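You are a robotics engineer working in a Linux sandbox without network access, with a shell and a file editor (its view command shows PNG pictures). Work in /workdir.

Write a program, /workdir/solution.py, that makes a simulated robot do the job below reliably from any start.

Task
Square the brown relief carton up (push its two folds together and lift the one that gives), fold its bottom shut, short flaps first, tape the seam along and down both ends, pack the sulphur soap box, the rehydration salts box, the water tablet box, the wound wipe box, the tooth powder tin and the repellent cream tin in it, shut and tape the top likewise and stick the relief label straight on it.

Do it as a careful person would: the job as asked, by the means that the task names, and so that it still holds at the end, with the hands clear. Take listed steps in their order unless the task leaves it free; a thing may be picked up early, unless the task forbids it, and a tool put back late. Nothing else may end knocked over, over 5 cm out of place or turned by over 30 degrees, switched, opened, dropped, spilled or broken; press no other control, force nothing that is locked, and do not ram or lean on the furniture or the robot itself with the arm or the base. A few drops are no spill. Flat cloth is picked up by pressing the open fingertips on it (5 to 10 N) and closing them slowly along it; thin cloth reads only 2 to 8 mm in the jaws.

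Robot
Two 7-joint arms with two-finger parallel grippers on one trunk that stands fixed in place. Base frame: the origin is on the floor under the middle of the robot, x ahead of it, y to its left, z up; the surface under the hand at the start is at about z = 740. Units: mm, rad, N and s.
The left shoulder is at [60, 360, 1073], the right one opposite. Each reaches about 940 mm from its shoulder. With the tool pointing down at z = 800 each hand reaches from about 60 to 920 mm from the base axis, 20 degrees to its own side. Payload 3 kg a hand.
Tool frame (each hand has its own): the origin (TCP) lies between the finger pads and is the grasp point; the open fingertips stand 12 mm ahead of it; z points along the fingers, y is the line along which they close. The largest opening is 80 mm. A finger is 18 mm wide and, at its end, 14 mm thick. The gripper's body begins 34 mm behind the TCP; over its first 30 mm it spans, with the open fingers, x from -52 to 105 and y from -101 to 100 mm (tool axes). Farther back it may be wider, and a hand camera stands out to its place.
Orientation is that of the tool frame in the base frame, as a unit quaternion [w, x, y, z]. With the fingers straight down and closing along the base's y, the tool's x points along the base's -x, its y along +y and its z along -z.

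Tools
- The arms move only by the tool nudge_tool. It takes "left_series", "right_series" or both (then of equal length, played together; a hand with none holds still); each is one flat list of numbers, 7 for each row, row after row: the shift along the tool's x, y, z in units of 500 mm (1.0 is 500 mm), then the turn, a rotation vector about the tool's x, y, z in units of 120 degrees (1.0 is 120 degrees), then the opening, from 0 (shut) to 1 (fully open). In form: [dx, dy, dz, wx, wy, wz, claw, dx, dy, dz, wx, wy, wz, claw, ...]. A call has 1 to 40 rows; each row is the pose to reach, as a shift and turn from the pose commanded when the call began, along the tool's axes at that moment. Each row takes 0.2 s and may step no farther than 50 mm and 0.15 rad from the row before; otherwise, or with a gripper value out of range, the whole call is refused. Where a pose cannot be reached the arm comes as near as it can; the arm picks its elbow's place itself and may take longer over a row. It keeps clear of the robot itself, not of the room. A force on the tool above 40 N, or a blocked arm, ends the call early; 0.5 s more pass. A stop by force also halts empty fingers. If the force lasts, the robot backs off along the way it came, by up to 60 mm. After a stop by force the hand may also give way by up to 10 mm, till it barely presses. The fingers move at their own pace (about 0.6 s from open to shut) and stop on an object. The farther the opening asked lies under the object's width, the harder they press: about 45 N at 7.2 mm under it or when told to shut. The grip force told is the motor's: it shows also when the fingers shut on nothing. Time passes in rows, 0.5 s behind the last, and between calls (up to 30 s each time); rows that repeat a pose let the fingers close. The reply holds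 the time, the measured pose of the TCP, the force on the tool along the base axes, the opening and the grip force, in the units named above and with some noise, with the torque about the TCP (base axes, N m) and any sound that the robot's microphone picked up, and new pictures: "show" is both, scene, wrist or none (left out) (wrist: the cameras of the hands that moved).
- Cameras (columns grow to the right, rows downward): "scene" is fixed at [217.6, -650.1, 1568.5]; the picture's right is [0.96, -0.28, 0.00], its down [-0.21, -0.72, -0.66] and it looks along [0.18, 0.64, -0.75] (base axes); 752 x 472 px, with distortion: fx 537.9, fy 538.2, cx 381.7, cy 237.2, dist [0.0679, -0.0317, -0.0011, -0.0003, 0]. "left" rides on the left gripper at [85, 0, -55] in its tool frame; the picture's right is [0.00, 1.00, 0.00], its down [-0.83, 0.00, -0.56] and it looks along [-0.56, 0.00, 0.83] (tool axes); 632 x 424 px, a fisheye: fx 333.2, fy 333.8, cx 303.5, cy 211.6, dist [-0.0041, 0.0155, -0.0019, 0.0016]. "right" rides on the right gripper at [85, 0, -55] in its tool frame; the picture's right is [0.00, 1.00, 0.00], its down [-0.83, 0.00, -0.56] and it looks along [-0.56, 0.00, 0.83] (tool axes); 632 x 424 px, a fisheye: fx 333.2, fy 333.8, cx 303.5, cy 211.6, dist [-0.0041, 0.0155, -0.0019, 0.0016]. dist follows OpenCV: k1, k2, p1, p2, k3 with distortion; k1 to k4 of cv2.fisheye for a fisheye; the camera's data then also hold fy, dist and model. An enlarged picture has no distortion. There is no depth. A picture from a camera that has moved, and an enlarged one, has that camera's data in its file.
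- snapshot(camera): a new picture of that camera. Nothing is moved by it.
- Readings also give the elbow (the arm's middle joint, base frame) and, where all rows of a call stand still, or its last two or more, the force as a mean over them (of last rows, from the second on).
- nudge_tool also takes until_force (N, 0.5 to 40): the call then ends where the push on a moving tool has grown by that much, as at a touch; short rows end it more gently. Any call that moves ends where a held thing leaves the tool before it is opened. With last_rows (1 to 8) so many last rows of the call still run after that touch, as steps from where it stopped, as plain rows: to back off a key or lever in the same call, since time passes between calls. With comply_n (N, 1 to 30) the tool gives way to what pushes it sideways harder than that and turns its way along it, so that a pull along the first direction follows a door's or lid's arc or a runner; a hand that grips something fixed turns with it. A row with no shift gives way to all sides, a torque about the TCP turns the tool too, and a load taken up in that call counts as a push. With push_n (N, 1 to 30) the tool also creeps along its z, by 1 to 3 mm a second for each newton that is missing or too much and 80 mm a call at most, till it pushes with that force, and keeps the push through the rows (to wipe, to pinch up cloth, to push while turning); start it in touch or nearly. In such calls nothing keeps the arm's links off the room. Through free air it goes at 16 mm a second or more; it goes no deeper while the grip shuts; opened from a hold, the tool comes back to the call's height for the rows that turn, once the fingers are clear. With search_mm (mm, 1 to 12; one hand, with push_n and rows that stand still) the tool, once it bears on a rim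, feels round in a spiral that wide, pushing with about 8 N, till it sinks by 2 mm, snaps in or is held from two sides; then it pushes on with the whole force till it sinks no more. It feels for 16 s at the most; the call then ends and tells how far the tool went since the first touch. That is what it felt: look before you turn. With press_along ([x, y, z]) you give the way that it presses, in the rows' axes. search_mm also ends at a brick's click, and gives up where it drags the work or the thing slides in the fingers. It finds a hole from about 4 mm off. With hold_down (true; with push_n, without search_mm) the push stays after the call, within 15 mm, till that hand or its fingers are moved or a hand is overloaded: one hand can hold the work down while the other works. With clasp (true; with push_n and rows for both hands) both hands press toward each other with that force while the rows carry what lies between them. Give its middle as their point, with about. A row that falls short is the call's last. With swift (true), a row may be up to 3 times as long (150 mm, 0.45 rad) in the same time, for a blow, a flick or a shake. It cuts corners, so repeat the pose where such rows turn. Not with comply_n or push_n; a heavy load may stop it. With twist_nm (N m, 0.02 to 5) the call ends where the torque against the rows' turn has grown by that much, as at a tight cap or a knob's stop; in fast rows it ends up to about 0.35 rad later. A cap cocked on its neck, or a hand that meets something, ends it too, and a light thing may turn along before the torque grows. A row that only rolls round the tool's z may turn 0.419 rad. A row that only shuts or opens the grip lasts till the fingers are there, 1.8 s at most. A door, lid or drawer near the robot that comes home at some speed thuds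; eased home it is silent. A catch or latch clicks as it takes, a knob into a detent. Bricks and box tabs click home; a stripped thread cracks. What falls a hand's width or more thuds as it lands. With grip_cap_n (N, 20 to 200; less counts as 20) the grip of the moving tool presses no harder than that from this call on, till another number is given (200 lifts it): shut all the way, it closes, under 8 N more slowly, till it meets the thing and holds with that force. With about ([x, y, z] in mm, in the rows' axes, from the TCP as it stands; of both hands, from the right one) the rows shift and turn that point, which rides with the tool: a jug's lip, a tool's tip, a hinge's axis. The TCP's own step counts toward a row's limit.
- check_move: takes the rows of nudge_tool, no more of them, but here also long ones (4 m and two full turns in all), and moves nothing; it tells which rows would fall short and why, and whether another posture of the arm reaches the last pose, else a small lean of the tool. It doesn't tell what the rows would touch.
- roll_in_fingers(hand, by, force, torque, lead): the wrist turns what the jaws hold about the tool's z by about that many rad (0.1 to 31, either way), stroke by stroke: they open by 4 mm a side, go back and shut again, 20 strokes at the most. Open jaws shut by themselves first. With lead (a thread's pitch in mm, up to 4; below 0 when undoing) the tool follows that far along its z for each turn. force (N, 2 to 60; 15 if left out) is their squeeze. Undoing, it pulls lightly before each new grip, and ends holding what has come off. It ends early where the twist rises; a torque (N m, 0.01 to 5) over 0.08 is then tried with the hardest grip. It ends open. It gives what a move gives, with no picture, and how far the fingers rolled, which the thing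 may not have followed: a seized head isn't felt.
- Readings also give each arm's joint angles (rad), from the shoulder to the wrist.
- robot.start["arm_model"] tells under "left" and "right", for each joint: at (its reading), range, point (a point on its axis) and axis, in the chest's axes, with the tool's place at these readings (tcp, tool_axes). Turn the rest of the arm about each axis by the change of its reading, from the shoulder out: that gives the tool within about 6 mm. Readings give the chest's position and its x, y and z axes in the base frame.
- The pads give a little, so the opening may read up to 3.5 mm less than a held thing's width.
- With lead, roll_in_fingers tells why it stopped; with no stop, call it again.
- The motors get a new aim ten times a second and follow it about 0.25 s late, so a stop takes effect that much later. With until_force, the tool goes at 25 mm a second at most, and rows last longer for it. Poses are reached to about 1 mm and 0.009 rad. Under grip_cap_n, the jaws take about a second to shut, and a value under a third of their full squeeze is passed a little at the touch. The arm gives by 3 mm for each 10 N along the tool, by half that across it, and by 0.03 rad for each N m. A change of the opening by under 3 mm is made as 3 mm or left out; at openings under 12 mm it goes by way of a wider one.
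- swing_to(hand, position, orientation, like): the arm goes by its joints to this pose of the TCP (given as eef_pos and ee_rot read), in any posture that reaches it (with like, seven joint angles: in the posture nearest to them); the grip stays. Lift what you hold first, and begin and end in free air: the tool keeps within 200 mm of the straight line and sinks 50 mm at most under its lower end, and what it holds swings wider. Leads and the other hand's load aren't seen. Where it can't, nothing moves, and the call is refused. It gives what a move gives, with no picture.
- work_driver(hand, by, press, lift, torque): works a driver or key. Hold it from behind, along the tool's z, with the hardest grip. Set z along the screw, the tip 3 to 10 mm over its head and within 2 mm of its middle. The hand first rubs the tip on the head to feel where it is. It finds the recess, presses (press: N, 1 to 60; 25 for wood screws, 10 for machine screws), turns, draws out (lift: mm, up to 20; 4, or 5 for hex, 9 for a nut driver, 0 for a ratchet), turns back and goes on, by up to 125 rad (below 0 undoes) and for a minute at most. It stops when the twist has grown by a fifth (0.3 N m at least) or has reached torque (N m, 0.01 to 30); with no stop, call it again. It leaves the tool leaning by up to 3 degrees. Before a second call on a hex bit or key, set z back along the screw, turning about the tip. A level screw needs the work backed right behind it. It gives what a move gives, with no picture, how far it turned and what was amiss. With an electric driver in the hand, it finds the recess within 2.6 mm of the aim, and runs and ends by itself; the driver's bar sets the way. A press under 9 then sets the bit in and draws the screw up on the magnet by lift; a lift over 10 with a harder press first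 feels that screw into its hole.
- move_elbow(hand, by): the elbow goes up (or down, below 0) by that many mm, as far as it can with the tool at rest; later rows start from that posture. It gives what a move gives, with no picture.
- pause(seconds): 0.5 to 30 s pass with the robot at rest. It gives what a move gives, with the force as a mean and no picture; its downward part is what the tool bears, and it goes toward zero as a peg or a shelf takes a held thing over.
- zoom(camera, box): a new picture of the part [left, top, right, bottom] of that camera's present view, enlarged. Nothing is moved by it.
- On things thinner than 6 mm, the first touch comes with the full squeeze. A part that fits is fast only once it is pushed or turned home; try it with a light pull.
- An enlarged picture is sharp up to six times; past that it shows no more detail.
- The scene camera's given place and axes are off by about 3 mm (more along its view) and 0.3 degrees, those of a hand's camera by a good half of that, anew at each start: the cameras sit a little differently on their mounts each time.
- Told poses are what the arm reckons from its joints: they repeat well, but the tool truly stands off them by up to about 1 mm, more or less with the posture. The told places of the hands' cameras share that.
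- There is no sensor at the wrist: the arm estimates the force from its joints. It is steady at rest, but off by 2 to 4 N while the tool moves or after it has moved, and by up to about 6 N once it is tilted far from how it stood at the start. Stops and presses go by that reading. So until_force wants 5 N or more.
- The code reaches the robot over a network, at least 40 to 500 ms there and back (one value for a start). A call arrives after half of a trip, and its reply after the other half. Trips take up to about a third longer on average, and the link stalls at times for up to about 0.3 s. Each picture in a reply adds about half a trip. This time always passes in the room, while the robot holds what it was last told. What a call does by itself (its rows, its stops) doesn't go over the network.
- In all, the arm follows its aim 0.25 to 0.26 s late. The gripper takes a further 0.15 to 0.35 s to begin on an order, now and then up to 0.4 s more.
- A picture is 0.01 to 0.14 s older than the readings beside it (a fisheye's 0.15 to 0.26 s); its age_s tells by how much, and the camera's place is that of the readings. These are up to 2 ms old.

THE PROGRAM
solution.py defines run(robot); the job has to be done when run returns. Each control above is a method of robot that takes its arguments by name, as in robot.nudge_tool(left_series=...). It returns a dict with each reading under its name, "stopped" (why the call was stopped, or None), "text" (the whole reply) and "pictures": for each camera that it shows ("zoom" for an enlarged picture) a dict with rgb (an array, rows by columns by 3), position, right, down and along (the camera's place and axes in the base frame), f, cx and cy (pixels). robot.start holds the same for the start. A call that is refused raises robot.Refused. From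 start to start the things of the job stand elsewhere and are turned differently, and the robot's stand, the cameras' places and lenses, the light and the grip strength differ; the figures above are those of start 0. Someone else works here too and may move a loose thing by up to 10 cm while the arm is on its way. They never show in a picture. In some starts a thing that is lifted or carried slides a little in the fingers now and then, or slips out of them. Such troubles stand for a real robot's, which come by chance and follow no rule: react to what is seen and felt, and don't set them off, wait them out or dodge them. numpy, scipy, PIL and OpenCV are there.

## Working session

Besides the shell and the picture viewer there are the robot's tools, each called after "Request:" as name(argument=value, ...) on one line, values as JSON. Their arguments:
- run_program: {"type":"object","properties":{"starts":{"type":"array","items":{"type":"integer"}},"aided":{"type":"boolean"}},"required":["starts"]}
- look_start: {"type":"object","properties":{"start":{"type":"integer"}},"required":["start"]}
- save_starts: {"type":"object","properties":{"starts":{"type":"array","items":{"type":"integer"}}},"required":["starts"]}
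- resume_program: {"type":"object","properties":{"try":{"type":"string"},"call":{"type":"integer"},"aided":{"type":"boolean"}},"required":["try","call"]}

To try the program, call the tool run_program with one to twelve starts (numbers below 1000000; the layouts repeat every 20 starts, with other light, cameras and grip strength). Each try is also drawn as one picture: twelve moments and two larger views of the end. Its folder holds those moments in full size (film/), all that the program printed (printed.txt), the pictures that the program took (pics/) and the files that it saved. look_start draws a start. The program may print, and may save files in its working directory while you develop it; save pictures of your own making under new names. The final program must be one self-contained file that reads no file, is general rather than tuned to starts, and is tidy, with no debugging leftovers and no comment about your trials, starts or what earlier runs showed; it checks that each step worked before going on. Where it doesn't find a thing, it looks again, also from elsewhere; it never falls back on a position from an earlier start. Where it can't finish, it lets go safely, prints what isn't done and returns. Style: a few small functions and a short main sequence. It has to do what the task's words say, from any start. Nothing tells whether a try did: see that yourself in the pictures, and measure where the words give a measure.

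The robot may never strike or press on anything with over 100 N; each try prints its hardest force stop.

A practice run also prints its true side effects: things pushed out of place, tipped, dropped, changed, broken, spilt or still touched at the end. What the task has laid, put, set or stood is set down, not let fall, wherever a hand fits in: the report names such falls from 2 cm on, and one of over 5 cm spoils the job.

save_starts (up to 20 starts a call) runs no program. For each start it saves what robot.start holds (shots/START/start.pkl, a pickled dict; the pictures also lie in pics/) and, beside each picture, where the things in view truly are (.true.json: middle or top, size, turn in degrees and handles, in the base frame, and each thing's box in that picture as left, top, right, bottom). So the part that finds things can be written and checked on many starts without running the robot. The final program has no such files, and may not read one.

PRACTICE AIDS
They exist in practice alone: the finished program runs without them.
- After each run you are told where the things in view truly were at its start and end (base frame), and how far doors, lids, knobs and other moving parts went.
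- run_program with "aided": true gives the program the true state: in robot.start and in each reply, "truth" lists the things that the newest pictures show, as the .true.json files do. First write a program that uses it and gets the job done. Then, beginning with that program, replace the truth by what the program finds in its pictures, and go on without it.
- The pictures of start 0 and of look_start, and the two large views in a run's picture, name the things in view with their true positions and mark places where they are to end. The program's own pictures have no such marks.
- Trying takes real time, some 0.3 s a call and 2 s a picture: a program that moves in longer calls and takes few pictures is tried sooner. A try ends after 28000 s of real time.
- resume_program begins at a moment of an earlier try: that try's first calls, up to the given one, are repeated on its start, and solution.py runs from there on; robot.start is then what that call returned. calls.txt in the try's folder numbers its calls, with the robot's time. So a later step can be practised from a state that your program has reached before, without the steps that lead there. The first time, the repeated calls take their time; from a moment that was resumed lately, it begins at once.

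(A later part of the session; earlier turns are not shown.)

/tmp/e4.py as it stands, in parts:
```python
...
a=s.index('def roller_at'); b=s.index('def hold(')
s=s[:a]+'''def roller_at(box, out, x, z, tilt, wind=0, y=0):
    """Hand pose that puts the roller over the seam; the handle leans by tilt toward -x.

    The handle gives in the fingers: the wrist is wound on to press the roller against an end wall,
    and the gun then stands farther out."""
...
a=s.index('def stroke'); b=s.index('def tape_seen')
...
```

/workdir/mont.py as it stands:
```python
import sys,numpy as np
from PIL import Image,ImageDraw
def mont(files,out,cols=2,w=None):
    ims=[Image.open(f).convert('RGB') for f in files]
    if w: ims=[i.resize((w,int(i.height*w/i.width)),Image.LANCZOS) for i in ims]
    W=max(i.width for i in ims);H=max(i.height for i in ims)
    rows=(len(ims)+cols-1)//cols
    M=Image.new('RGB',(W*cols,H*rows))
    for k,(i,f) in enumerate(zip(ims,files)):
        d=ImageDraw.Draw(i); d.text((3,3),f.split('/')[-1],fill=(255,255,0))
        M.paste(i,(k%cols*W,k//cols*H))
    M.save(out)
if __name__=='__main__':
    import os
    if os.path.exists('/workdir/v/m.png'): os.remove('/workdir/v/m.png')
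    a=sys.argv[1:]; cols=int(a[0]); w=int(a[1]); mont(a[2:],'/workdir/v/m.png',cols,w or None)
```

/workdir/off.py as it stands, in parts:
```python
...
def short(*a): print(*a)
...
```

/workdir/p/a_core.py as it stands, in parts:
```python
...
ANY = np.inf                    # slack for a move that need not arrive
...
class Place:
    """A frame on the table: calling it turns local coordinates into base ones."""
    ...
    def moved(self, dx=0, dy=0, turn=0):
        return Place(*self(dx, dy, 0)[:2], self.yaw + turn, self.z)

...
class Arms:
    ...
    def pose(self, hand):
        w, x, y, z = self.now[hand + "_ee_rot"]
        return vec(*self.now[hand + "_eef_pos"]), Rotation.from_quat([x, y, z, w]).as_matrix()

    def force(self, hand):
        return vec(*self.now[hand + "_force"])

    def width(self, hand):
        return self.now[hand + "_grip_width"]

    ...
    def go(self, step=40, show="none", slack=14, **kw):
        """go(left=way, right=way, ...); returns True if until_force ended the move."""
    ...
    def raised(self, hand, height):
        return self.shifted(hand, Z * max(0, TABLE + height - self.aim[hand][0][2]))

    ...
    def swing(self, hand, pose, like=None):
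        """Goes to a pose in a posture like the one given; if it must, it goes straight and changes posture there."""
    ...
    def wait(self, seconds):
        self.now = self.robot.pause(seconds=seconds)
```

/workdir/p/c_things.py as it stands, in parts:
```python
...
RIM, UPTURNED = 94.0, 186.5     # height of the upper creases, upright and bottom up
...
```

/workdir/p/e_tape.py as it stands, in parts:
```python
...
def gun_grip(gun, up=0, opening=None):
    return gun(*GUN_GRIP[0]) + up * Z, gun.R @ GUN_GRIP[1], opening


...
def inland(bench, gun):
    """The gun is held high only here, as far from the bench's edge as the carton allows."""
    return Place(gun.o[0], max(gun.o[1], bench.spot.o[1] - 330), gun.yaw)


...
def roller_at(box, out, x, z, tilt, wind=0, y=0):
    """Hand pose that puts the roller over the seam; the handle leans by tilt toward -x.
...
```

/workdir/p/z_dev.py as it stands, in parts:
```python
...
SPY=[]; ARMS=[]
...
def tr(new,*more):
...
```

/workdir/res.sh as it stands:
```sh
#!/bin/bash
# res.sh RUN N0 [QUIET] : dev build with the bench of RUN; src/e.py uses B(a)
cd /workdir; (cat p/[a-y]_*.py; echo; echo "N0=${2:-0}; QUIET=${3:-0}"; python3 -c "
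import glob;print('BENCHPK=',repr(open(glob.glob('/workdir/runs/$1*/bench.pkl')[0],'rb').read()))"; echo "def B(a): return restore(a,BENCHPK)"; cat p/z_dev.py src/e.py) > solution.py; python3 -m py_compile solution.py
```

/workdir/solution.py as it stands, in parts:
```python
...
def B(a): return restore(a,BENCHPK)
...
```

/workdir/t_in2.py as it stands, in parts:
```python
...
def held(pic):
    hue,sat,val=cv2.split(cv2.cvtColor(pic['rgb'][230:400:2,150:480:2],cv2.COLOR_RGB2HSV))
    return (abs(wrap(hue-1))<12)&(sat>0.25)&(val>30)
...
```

Request:
resume_program(try="151_start235", call=182, aided=true)

```text
start 235: the program ran to its end; ended at 461 s after 7 calls; force stops 0; side effects: relief gun on the floor; relief carton front bottom is still touched; picture: runs/152_start235/film.png
truly, at the start (base frame, mm): brown relief carton middle [530.0, -264.0, 742.0], turned -79.0 degrees; sulphur soap box middle [396.0, -104.0, 754.0], turned -109.0 degrees; brown relief carton inside top [491.0, -271.0, 838.0], turned -79.0 degrees; rehydration salts box middle [766.0, 114.0, 756.0], turned 64.0 degrees; water tablet box middle [514.0, 139.0, 752.0], turned -55.0 degrees; wound wipe box middle [490.0, -61.0, 755.0], turned -99.0 degrees; tooth powder tin middle [489.0, 224.0, 757.0], turned -6.0 degrees; repellent cream tin middle [605.0, 232.0, 754.0], turned 2.0 degrees; relief label middle [626.0, -37.0, 815.0], turned -90.0 degrees; brown relief carton left bottom flap middle [439.0, -265.0, 749.0], turned to 0.0 degrees (shut 90.0, open 0.0); brown relief carton back bottom flap middle [473.0, -468.0, 752.0], turned to 0.0 degrees (shut 90.0, open 0.0); brown relief carton front bottom flap middle [438.0, -281.0, 742.0], turned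 to 0.0 degrees (shut 90.0, open 0.0); brown relief carton left wall middle [527.0, -249.0, 749.0], turned to 2.0 degrees (shut 90.0, open 0.0); brown relief carton back wall middle [565.0, -450.0, 752.0], turned to 178.0 degrees (shut 90.0, open 0.0); label feeder middle [654.0, -36.0, 777.0], turned -90.0 degrees; brown relief carton right bottom flap middle [479.0, -482.0, 745.0], turned to -0.0 degrees (shut 90.0, open 0.0)
truly, at the end (base frame, mm): brown relief carton middle [409.0, -201.0, 881.0], turned -146.0 degrees; sulphur soap box middle [374.0, -21.0, 754.0], turned -90.0 degrees; brown relief carton inside top [463.0, -282.0, 921.0], turned -146.0 degrees; rehydration salts box middle [766.0, 114.0, 756.0], turned 64.0 degrees; water tablet box middle [514.0, 139.0, 752.0], turned -55.0 degrees; wound wipe box middle [464.0, 68.0, 755.0], turned 180.0 degrees; tooth powder tin middle [489.0, 224.0, 757.0], turned -6.0 degrees; repellent cream tin middle [605.0, 232.0, 754.0], turned 2.0 degrees; relief label middle [626.0, -37.0, 815.0], turned -90.0 degrees; brown relief carton left bottom flap middle [517.0, -246.0, 923.0], turned to 90.3 degrees (shut 90.0, open 0.0); brown relief carton left wall middle [557.0, -219.0, 881.0], turned to 90.8 degrees (shut 90.0, open 0.0); brown relief carton front bottom flap middle [436.0, -241.0, 927.0], turned to 90.3 degrees (shut 90.0, open 0.0); brown relief carton back bottom flap middle [492.0, -320.0, 927.0], turned to 90.1 degrees (shut 90.0, open 0.0); brown relief carton right bottom flap middle [411.0, -316.0, 923.0], turned to 90.1 degrees (shut 90.0, open 0.0); brown relief carton left top flap middle [557.0, -219.0, 791.0], turned to 0.0 degrees (shut 90.0, open 0.0); brown relief carton back wall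 middle [519.0, -360.0, 881.0], turned to 89.2 degrees (shut 90.0, open 0.0)
truly, parts that move: brown relief carton left bottom flap turns from 90 (shut) to 0 (open) degrees: 0 at the start, 0 to 146.7 on the way, 90.3 at the end; brown relief carton back bottom flap turns from 90 (shut) to 0 (open) degrees: 0 at the start, 0 to 90.3 on the way, 90.1 at the end; brown relief carton front bottom flap turns from 90 (shut) to 0 (open) degrees: 0 at the start, 0 to 90.3 on the way, 90.3 at the end; brown relief carton left wall turns from 90 (shut) to 0 (open) degrees: 2 at the start, 2 to 134.9 on the way, 90.8 at the end; brown relief carton back wall turns from 90 (shut) to 0 (open) degrees: 178 at the start, 45.1 to 178 on the way, 89.2 at the end; brown relief carton right bottom flap turns from 90 (shut) to 0 (open) degrees: -0 at the start, -0 to 146.1 on the way, 90.1 at the end; brown relief carton right wall turns from 90 (shut) to 0 (open) degrees: 2 at the start, 2 to 134.9 on the way, 90.8 at the end; brown relief carton back top flap turns from 90 (shut) to 0 (open) degrees: 0 at the start, 0 to 0.1 on the way, 0.1 at the end
```

```bash
cd /workdir; cut -c1-200 runs/152_start235/log.txt; python3 mont.py 3 500 runs/152_start235/z_*.jpg
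```

```text
1.2613478002188736
185[459] r[231,-429,1036] F[-6,-2,-6] w22.5 q[-0.9,-0.2,0.0,2.6,0.4,2.1,-0.9] 
F [-5.75904586  1.83395497 -5.9       ] 22.5
188[460] r[231,-429,1036] F[-5,-2,-2] w0.0 q[-0.9,-0.2,0.0,2.6,0.4,2.1,-0.9] in row 1 (right hand): the held thing left the tool; the commanded pose is now the measured one
   188 TEXT ['heard: thud, thud']
TROUBLE 188 something slipped out of the right hand ['move:1724', 'touched:217']
```

View /workdir/v/m.png

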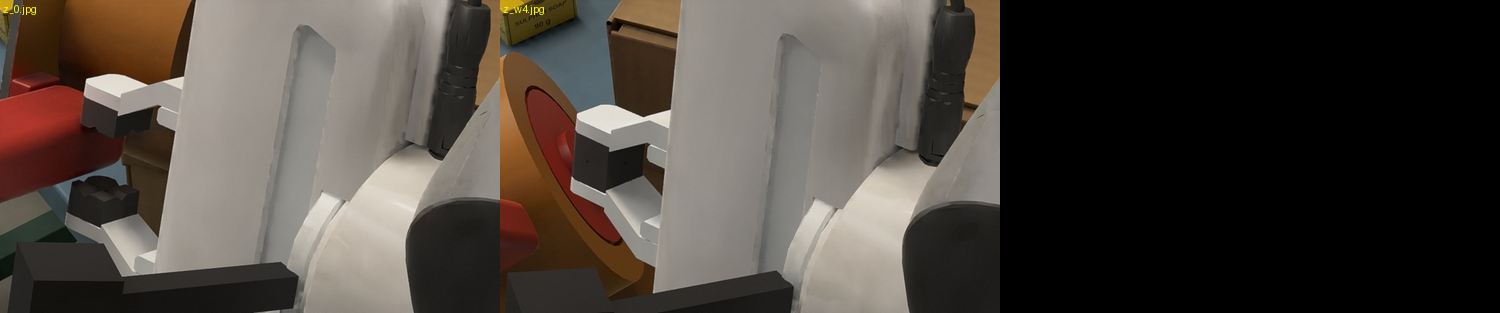

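```bash
cd /workdir; cat > src/e.py <<'E'
def main(a):
    b=B(a); box=Place(463,-280,34.2).moved(0,5); top=UPTURNED+3; out=3.8; wind=11.4
    a.held['right']=21.9
    def S(n):
        p=a.robot.snapshot(camera='right')['pictures']['right']; cv2.imwrite(f'z_{n}.jpg',p['rgb'][...,::-1]); short(n,tr(SPY[0].new,'gun'))
    def move(*way, step=6): a.go(right=[roller_at(box, out, x, top + z, *rest) for x, z, *rest in way], step=step); short('F',a.force('right')@box.R,a.width('right'))
    S('0')
    move(*[(-104, 15, tilt) for tilt in range(2, 63, 5)], step=20); S('1')
    move((-113, 15, 62), (-125, 13, 62), (-133, 3, 62)); S('2')
    move((-133, -11, 62)); S('3')
    move((-124, -11, 62)); S('4')
    a.wait(3); S('5')
    move(*[(-124, z, 62, -wind) for z in (-11, -11, -46, -46)]); S('6')
E
./res.sh 151_start235 180 0
```

```text
(no output)
```

Request:
resume_program(try="151_start235", call=180, aided=true)

```text
start 235: the program ran to its end; ended at 466 s after 13 calls; force stops 0; side effects: relief gun on the floor; relief carton front bottom is still touched; picture: runs/153_start235/film.png
truly, at the start (base frame, mm): brown relief carton middle [530.0, -264.0, 742.0], turned -79.0 degrees; sulphur soap box middle [396.0, -104.0, 754.0], turned -109.0 degrees; brown relief carton inside top [491.0, -271.0, 838.0], turned -79.0 degrees; rehydration salts box middle [766.0, 114.0, 756.0], turned 64.0 degrees; water tablet box middle [514.0, 139.0, 752.0], turned -55.0 degrees; wound wipe box middle [490.0, -61.0, 755.0], turned -99.0 degrees; tooth powder tin middle [489.0, 224.0, 757.0], turned -6.0 degrees; repellent cream tin middle [605.0, 232.0, 754.0], turned 2.0 degrees; relief label middle [626.0, -37.0, 815.0], turned -90.0 degrees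; brown relief carton left bottom flap middle [439.0, -265.0, 749.0], turned to 0.0 degrees (shut 90.0, open 0.0); brown relief carton back bottom flap middle [473.0, -468.0, 752.0], turned to 0.0 degrees (shut 90.0, open 0.0); brown relief carton front bottom flap middle [438.0, -281.0, 742.0], turned to 0.0 degrees (shut 90.0, open 0.0); brown relief carton left wall middle [527.0, -249.0, 749.0], turned to 2.0 degrees (shut 90.0, open 0.0); brown relief carton back wall middle [565.0, -450.0, 752.0], turned to 178.0 degrees (shut 90.0, open 0.0); label feeder middle [654.0, -36.0, 777.0], turned -90.0 degrees; brown relief carton right bottom flap middle [479.0, -482.0, 745.0], turned to -0.0 degrees (shut 90.0, open 0.0)
truly, at the end (base frame, mm): brown relief carton middle [409.0, -201.0, 881.0], turned -146.0 degrees; sulphur soap box middle [374.0, -21.0, 754.0], turned -90.0 degrees; brown relief carton inside top [463.0, -281.0, 921.0], turned -146.0 degrees; rehydration salts box middle [766.0, 114.0, 756.0], turned 64.0 degrees; water tablet box middle [514.0, 139.0, 752.0], turned -55.0 degrees; wound wipe box middle [464.0, 68.0, 755.0], turned 180.0 degrees; tooth powder tin middle [489.0, 224.0, 757.0], turned -6.0 degrees; repellent cream tin middle [605.0, 232.0, 754.0], turned 2.0 degrees; relief label middle [626.0, -37.0, 815.0], turned -90.0 degrees; brown relief carton left bottom flap middle [517.0, -246.0, 923.0], turned to 90.3 degrees (shut 90.0, open 0.0); brown relief carton left wall middle [557.0, -218.0, 881.0], turned to 90.8 degrees (shut 90.0, open 0.0); brown relief carton front bottom flap middle [436.0, -241.0, 927.0], turned to 90.3 degrees (shut 90.0, open 0.0); brown relief carton back bottom flap middle [492.0, -320.0, 927.0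], turned to 90.0 degrees (shut 90.0, open 0.0); brown relief carton right bottom flap middle [411.0, -315.0, 923.0], turned to 90.1 degrees (shut 90.0, open 0.0); brown relief carton left top flap middle [557.0, -218.0, 791.0], turned to 0.0 degrees (shut 90.0, open 0.0); brown relief carton back wall middle [519.0, -360.0, 881.0], turned to 89.2 degrees (shut 90.0, open 0.0)
truly, parts that move: brown relief carton left bottom flap turns from 90 (shut) to 0 (open) degrees: 0 at the start, 0 to 146.7 on the way, 90.3 at the end; brown relief carton back bottom flap turns from 90 (shut) to 0 (open) degrees: 0 at the start, 0 to 90.3 on the way, 90 at the end; brown relief carton front bottom flap turns from 90 (shut) to 0 (open) degrees: 0 at the start, 0 to 90.3 on the way, 90.3 at the end; brown relief carton left wall turns from 90 (shut) to 0 (open) degrees: 2 at the start, 2 to 134.9 on the way, 90.8 at the end; brown relief carton back wall turns from 90 (shut) to 0 (open) degrees: 178 at the start, 45.1 to 178 on the way, 89.2 at the end; brown relief carton right bottom flap turns from 90 (shut) to 0 (open) degrees: -0 at the start, -0 to 146.1 on the way, 90.1 at the end; brown relief carton right wall turns from 90 (shut) to 0 (open) degrees: 2 at the start, 2 to 134.9 on the way, 90.8 at the end; brown relief carton back top flap turns from 90 (shut) to 0 (open) degrees: 0 at the start, 0 to 0.1 on the way, 0.1 at the end
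```

```bash
cd /workdir; cut -c1-200 runs/153_start235/log.txt; python3 mont.py 4 400 runs/153_start235/z_*.jpg
```

```text
0 [400,-296,1083] y-46 t77
182[455] r[248,-419,1059] F[-5,-1,-5] w21.9 q[-0.9,-0.2,0.1,2.6,0.5,2.1,-0.8] 
F [-4.83319375  2.31737744 -4.7       ] 21.9
1 [283,-377,1051] y19 t85
184[458] r[224,-434,1048] F[-4,-1,-5] w21.9 q[-1.0,-0.2,0.0,2.6,0.4,2.1,-0.8] 
F [-3.81098844  1.86450184 -5.3       ] 21.9
2 [258,-393,1040] y19 t85
186[459] r[224,-435,1033] F[-6,-2,-4] w21.9 q[-0.9,-0.2,0.0,2.6,0.4,2.1,-0.9] 
F [-5.72290045  2.07567107 -3.8       ] 21.9
3 [258,-393,1025] y19 t85
188[460] r[232,-430,1033] F[-7,-3,-6] w21.9 q[-0.9,-0.2,0.0,2.6,0.4,2.0,-0.8] 
F [-7.91906306  1.51275916 -5.9       ] 21.9
4 [265,-388,1025] y20 t84
5 [265,-388,1025] y20 t84
192[466] r[232,-430,1032] F[-6,-1,-2] w0.0 q[-0.9,-0.2,0.0,2.6,0.4,2.0,-1.1] in row 4 (right hand): the held thing left the tool; the commanded pose is now the measured one
   192 TEXT ['heard: rip, snap, thud']
TROUBLE 192 something slipped out of the right hand ['move:1726', 'touched:217']
```

View /workdir/v/m.png

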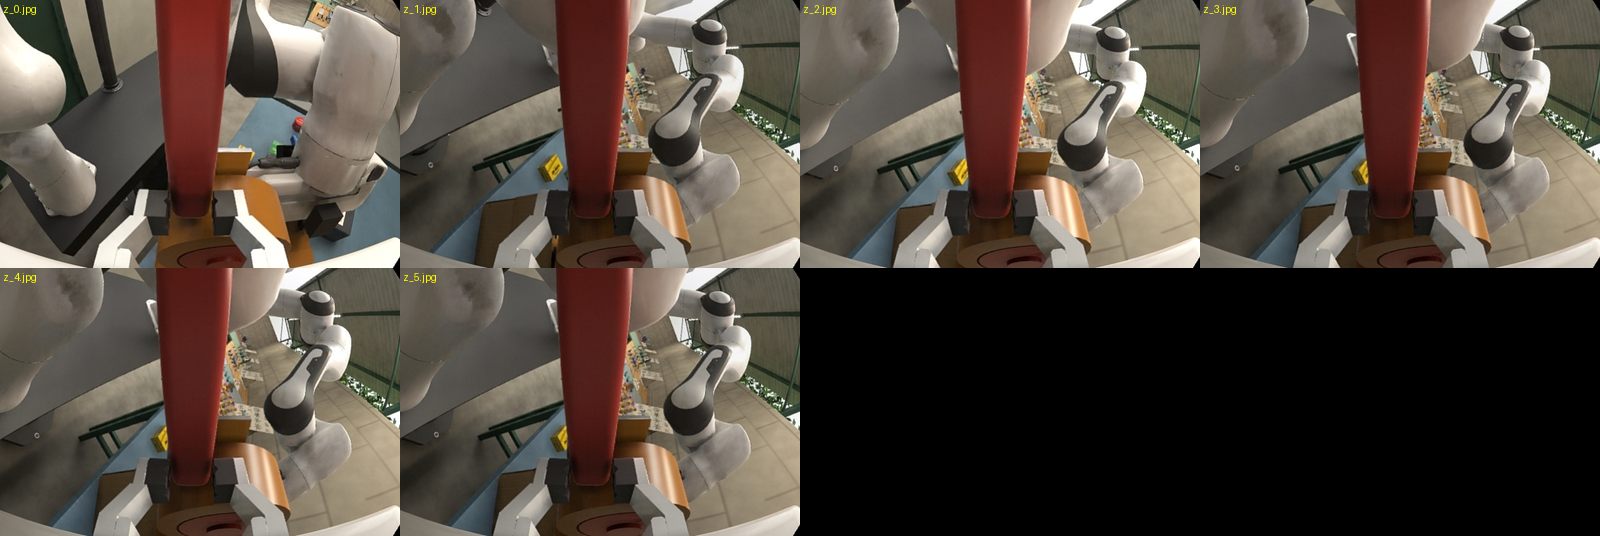

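```bash
cd /workdir; sed -n '/> take_gun @155/,/> stroke/p' runs/151_start235/log.txt | cut -c1-140 | tail -7; cat > src/e.py <<'E'
def main(a):
    b=B(a); box=Place(463,-280,34.2).moved(0,5); top=UPTURNED+3; out=0; wind=11.4; b.gun=Place(519,-822,0.1)
    a.held['right']=21.9
    def S(n):
        p=a.robot.snapshot(camera='right')['pictures']['right']; cv2.imwrite(f'z_{n}.png',p['rgb'][...,::-1]); short(n,tr(SPY[0].new,'gun'),a.pose('right')[0].round())
    def move(*way, step=6): a.go(right=[roller_at(box, out, x, top + z, *rest) for x, z, *rest in way], step=step)
    S('0')
    a.go(right=gun_grip(b.gun, 45), step=10); S('1')
    a.go(right=gun_grip(inland(b, b.gun), 45), step=30, slack=ANY); S('2')
    a.go(right=a.raised("right", 260)); S('3')
    a.swing("right", roller_at(box, 0, -30, top + 70, 0, y=-190), [-.8, .7, .6, 1.3, .6, 2.1, 1]); S('4')
    move((100, 50, 0, 0, -60), (138, 30, 0), (138, -48, 0), step=30); S('5')
    move((126, -48, 0), *[(126, z, 0, wind) for z in (-48, -48, -10, -10)]); S('6')
    out = 0.35 * wind
    move((124, -10, 0), (124, 2, 0), (119, 12, 0), (110, 17, 0), (99, 16, 2), (95, 13, 3)); S('7')
E
./res.sh 151_start235 166 0
```

```text
  fit@163 gun (520,-823,0.2)  0.88 | [517,-825,769] y0 t0
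164[411] r[474,-841,815] F[2,0,-4] q[-1.1,0.6,0.2,2.0,0.4,0.4,-1.3] 
165[414] r[474,-842,770] F[-1,-1,-2] q[-1.1,0.7,0.2,2.0,0.4,0.3,-1.3] 
166[416] r[474,-842,770] F[0,0,0] w21.9 q[-1.1,0.7,0.2,2.0,0.4,0.3,-1.3] 
167[417] r[473,-842,815] F[0,1,-6] w21.9 q[-1.1,0.6,0.2,2.0,0.4,0.4,-1.3] 
168[420] r[473,-627,816] F[0,0,-4] w21.6 q[-1.0,0.4,0.5,2.5,0.6,0.0,-1.2] 
> stroke @168
```

Request:
resume_program(try="151_start235", call=166, aided=true)

```text
start 235: the program ran to its end; ended at 437 s after 15 calls; force stops 0; side effects: relief carton back bottom is still touched; relief carton front bottom is still touched; relief gun is still touched; picture: runs/154_start235/film.png
truly, at the start (base frame, mm): brown relief carton middle [530.0, -264.0, 742.0], turned -79.0 degrees; sulphur soap box middle [396.0, -104.0, 754.0], turned -109.0 degrees; brown relief carton inside top [491.0, -271.0, 838.0], turned -79.0 degrees; rehydration salts box middle [766.0, 114.0, 756.0], turned 64.0 degrees; water tablet box middle [514.0, 139.0, 752.0], turned -55.0 degrees; wound wipe box middle [490.0, -61.0, 755.0], turned -99.0 degrees; tooth powder tin middle [489.0, 224.0, 757.0], turned -6.0 degrees; repellent cream tin middle [605.0, 232.0, 754.0], turned 2.0 degrees; relief label middle [626.0, -37.0, 815.0], turned -90.0 degrees; brown relief carton left bottom flap middle [439.0, -265.0, 749.0], turned to 0.0 degrees (shut 90.0, open 0.0); brown relief carton back bottom flap middle [473.0, -468.0, 752.0], turned to 0.0 degrees (shut 90.0, open 0.0); brown relief carton front bottom flap middle [438.0, -281.0, 742.0], turned to 0.0 degrees (shut 90.0, open 0.0); brown relief carton left wall middle [527.0, -249.0, 749.0], turned to 2.0 degrees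 (shut 90.0, open 0.0); brown relief carton back wall middle [565.0, -450.0, 752.0], turned to 178.0 degrees (shut 90.0, open 0.0); label feeder middle [654.0, -36.0, 777.0], turned -90.0 degrees; brown relief carton right bottom flap middle [479.0, -482.0, 745.0], turned to -0.0 degrees (shut 90.0, open 0.0)
truly, at the end (base frame, mm): brown relief carton middle [408.0, -200.0, 881.0], turned -146.0 degrees; sulphur soap box middle [374.0, -21.0, 754.0], turned -90.0 degrees; brown relief carton inside top [462.0, -280.0, 921.0], turned -146.0 degrees; rehydration salts box middle [766.0, 114.0, 756.0], turned 64.0 degrees; water tablet box middle [514.0, 139.0, 752.0], turned -55.0 degrees; wound wipe box middle [464.0, 68.0, 755.0], turned 180.0 degrees; tooth powder tin middle [489.0, 224.0, 757.0], turned -6.0 degrees; repellent cream tin middle [605.0, 232.0, 754.0], turned 2.0 degrees; relief label middle [626.0, -37.0, 815.0], turned -90.0 degrees; brown relief carton right bottom flap middle [410.0, -314.0, 923.0], turned to 90.0 degrees (shut 90.0, open 0.0); red tape gun middle [563.0, -183.0, 1087.0], turned -41.0 degrees; brown relief carton right wall middle [370.0, -342.0, 881.0], turned to 90.8 degrees (shut 90.0, open 0.0); brown relief carton front bottom flap middle [435.0, -240.0, 927.0], turned to 90.2 degrees (shut 90.0, open 0.0); brown relief carton back bottom flap middle [491.0, -319.0, 927.0], turned to 90.2 degrees (shut 90.0, open 0.0); brown relief carton left bottom flap middle [516.0, -245.0, 923.0], turned to 90.0 degrees (shut 90.0, open 0.0); brown relief carton back wall middle [518.0, -359.0, 881.0], turned to 89.2 degrees (shut 90.0, open 0.0)
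truly, parts that move: brown relief carton left bottom flap turns from 90 (shut) to 0 (open) degrees: 0 at the start, 0 to 146.7 on the way, 90 at the end; brown relief carton back bottom flap turns from 90 (shut) to 0 (open) degrees: 0 at the start, 0 to 90.2 on the way, 90.2 at the end; brown relief carton front bottom flap turns from 90 (shut) to 0 (open) degrees: 0 at the start, 0 to 90.2 on the way, 90.2 at the end; brown relief carton left wall turns from 90 (shut) to 0 (open) degrees: 2 at the start, 2 to 134.9 on the way, 90.8 at the end; brown relief carton back wall turns from 90 (shut) to 0 (open) degrees: 178 at the start, 45.1 to 178 on the way, 89.2 at the end; brown relief carton right bottom flap turns from 90 (shut) to 0 (open) degrees: -0 at the start, -0 to 146.1 on the way, 90 at the end; brown relief carton right wall turns from 90 (shut) to 0 (open) degrees: 2 at the start, 2 to 134.9 on the way, 90.8 at the end; brown relief carton back top flap turns from 90 (shut) to 0 (open) degrees: 0 at the start, 0 to 0.1 on the way, 0.1 at the end
```

```bash
cd /workdir; cut -c1-200 runs/154_start235/short.txt; python3 mont.py 4 400 runs/154_start235/z_*.png
```

```text
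0 [516,-825,769] y0 t0 [ 474. -842.  770.]
1 [513,-824,783] y0 t6 [ 474. -841.  814.]
2 [513,-609,784] y0 t7 [ 474. -626.  816.]
3 [509,-610,963] y0 t15 [ 473. -627. 1000.]
4 [563,-393,1146] y126 t101 [ 569. -432. 1184.]
5 [598,-145,1025] y132 t95 [ 600. -179. 1065.]
6 [592,-150,1063] y130 t102 [ 592. -186. 1103.]
7 [563,-183,1087] y-41 t80 [ 557. -209. 1132.]
```

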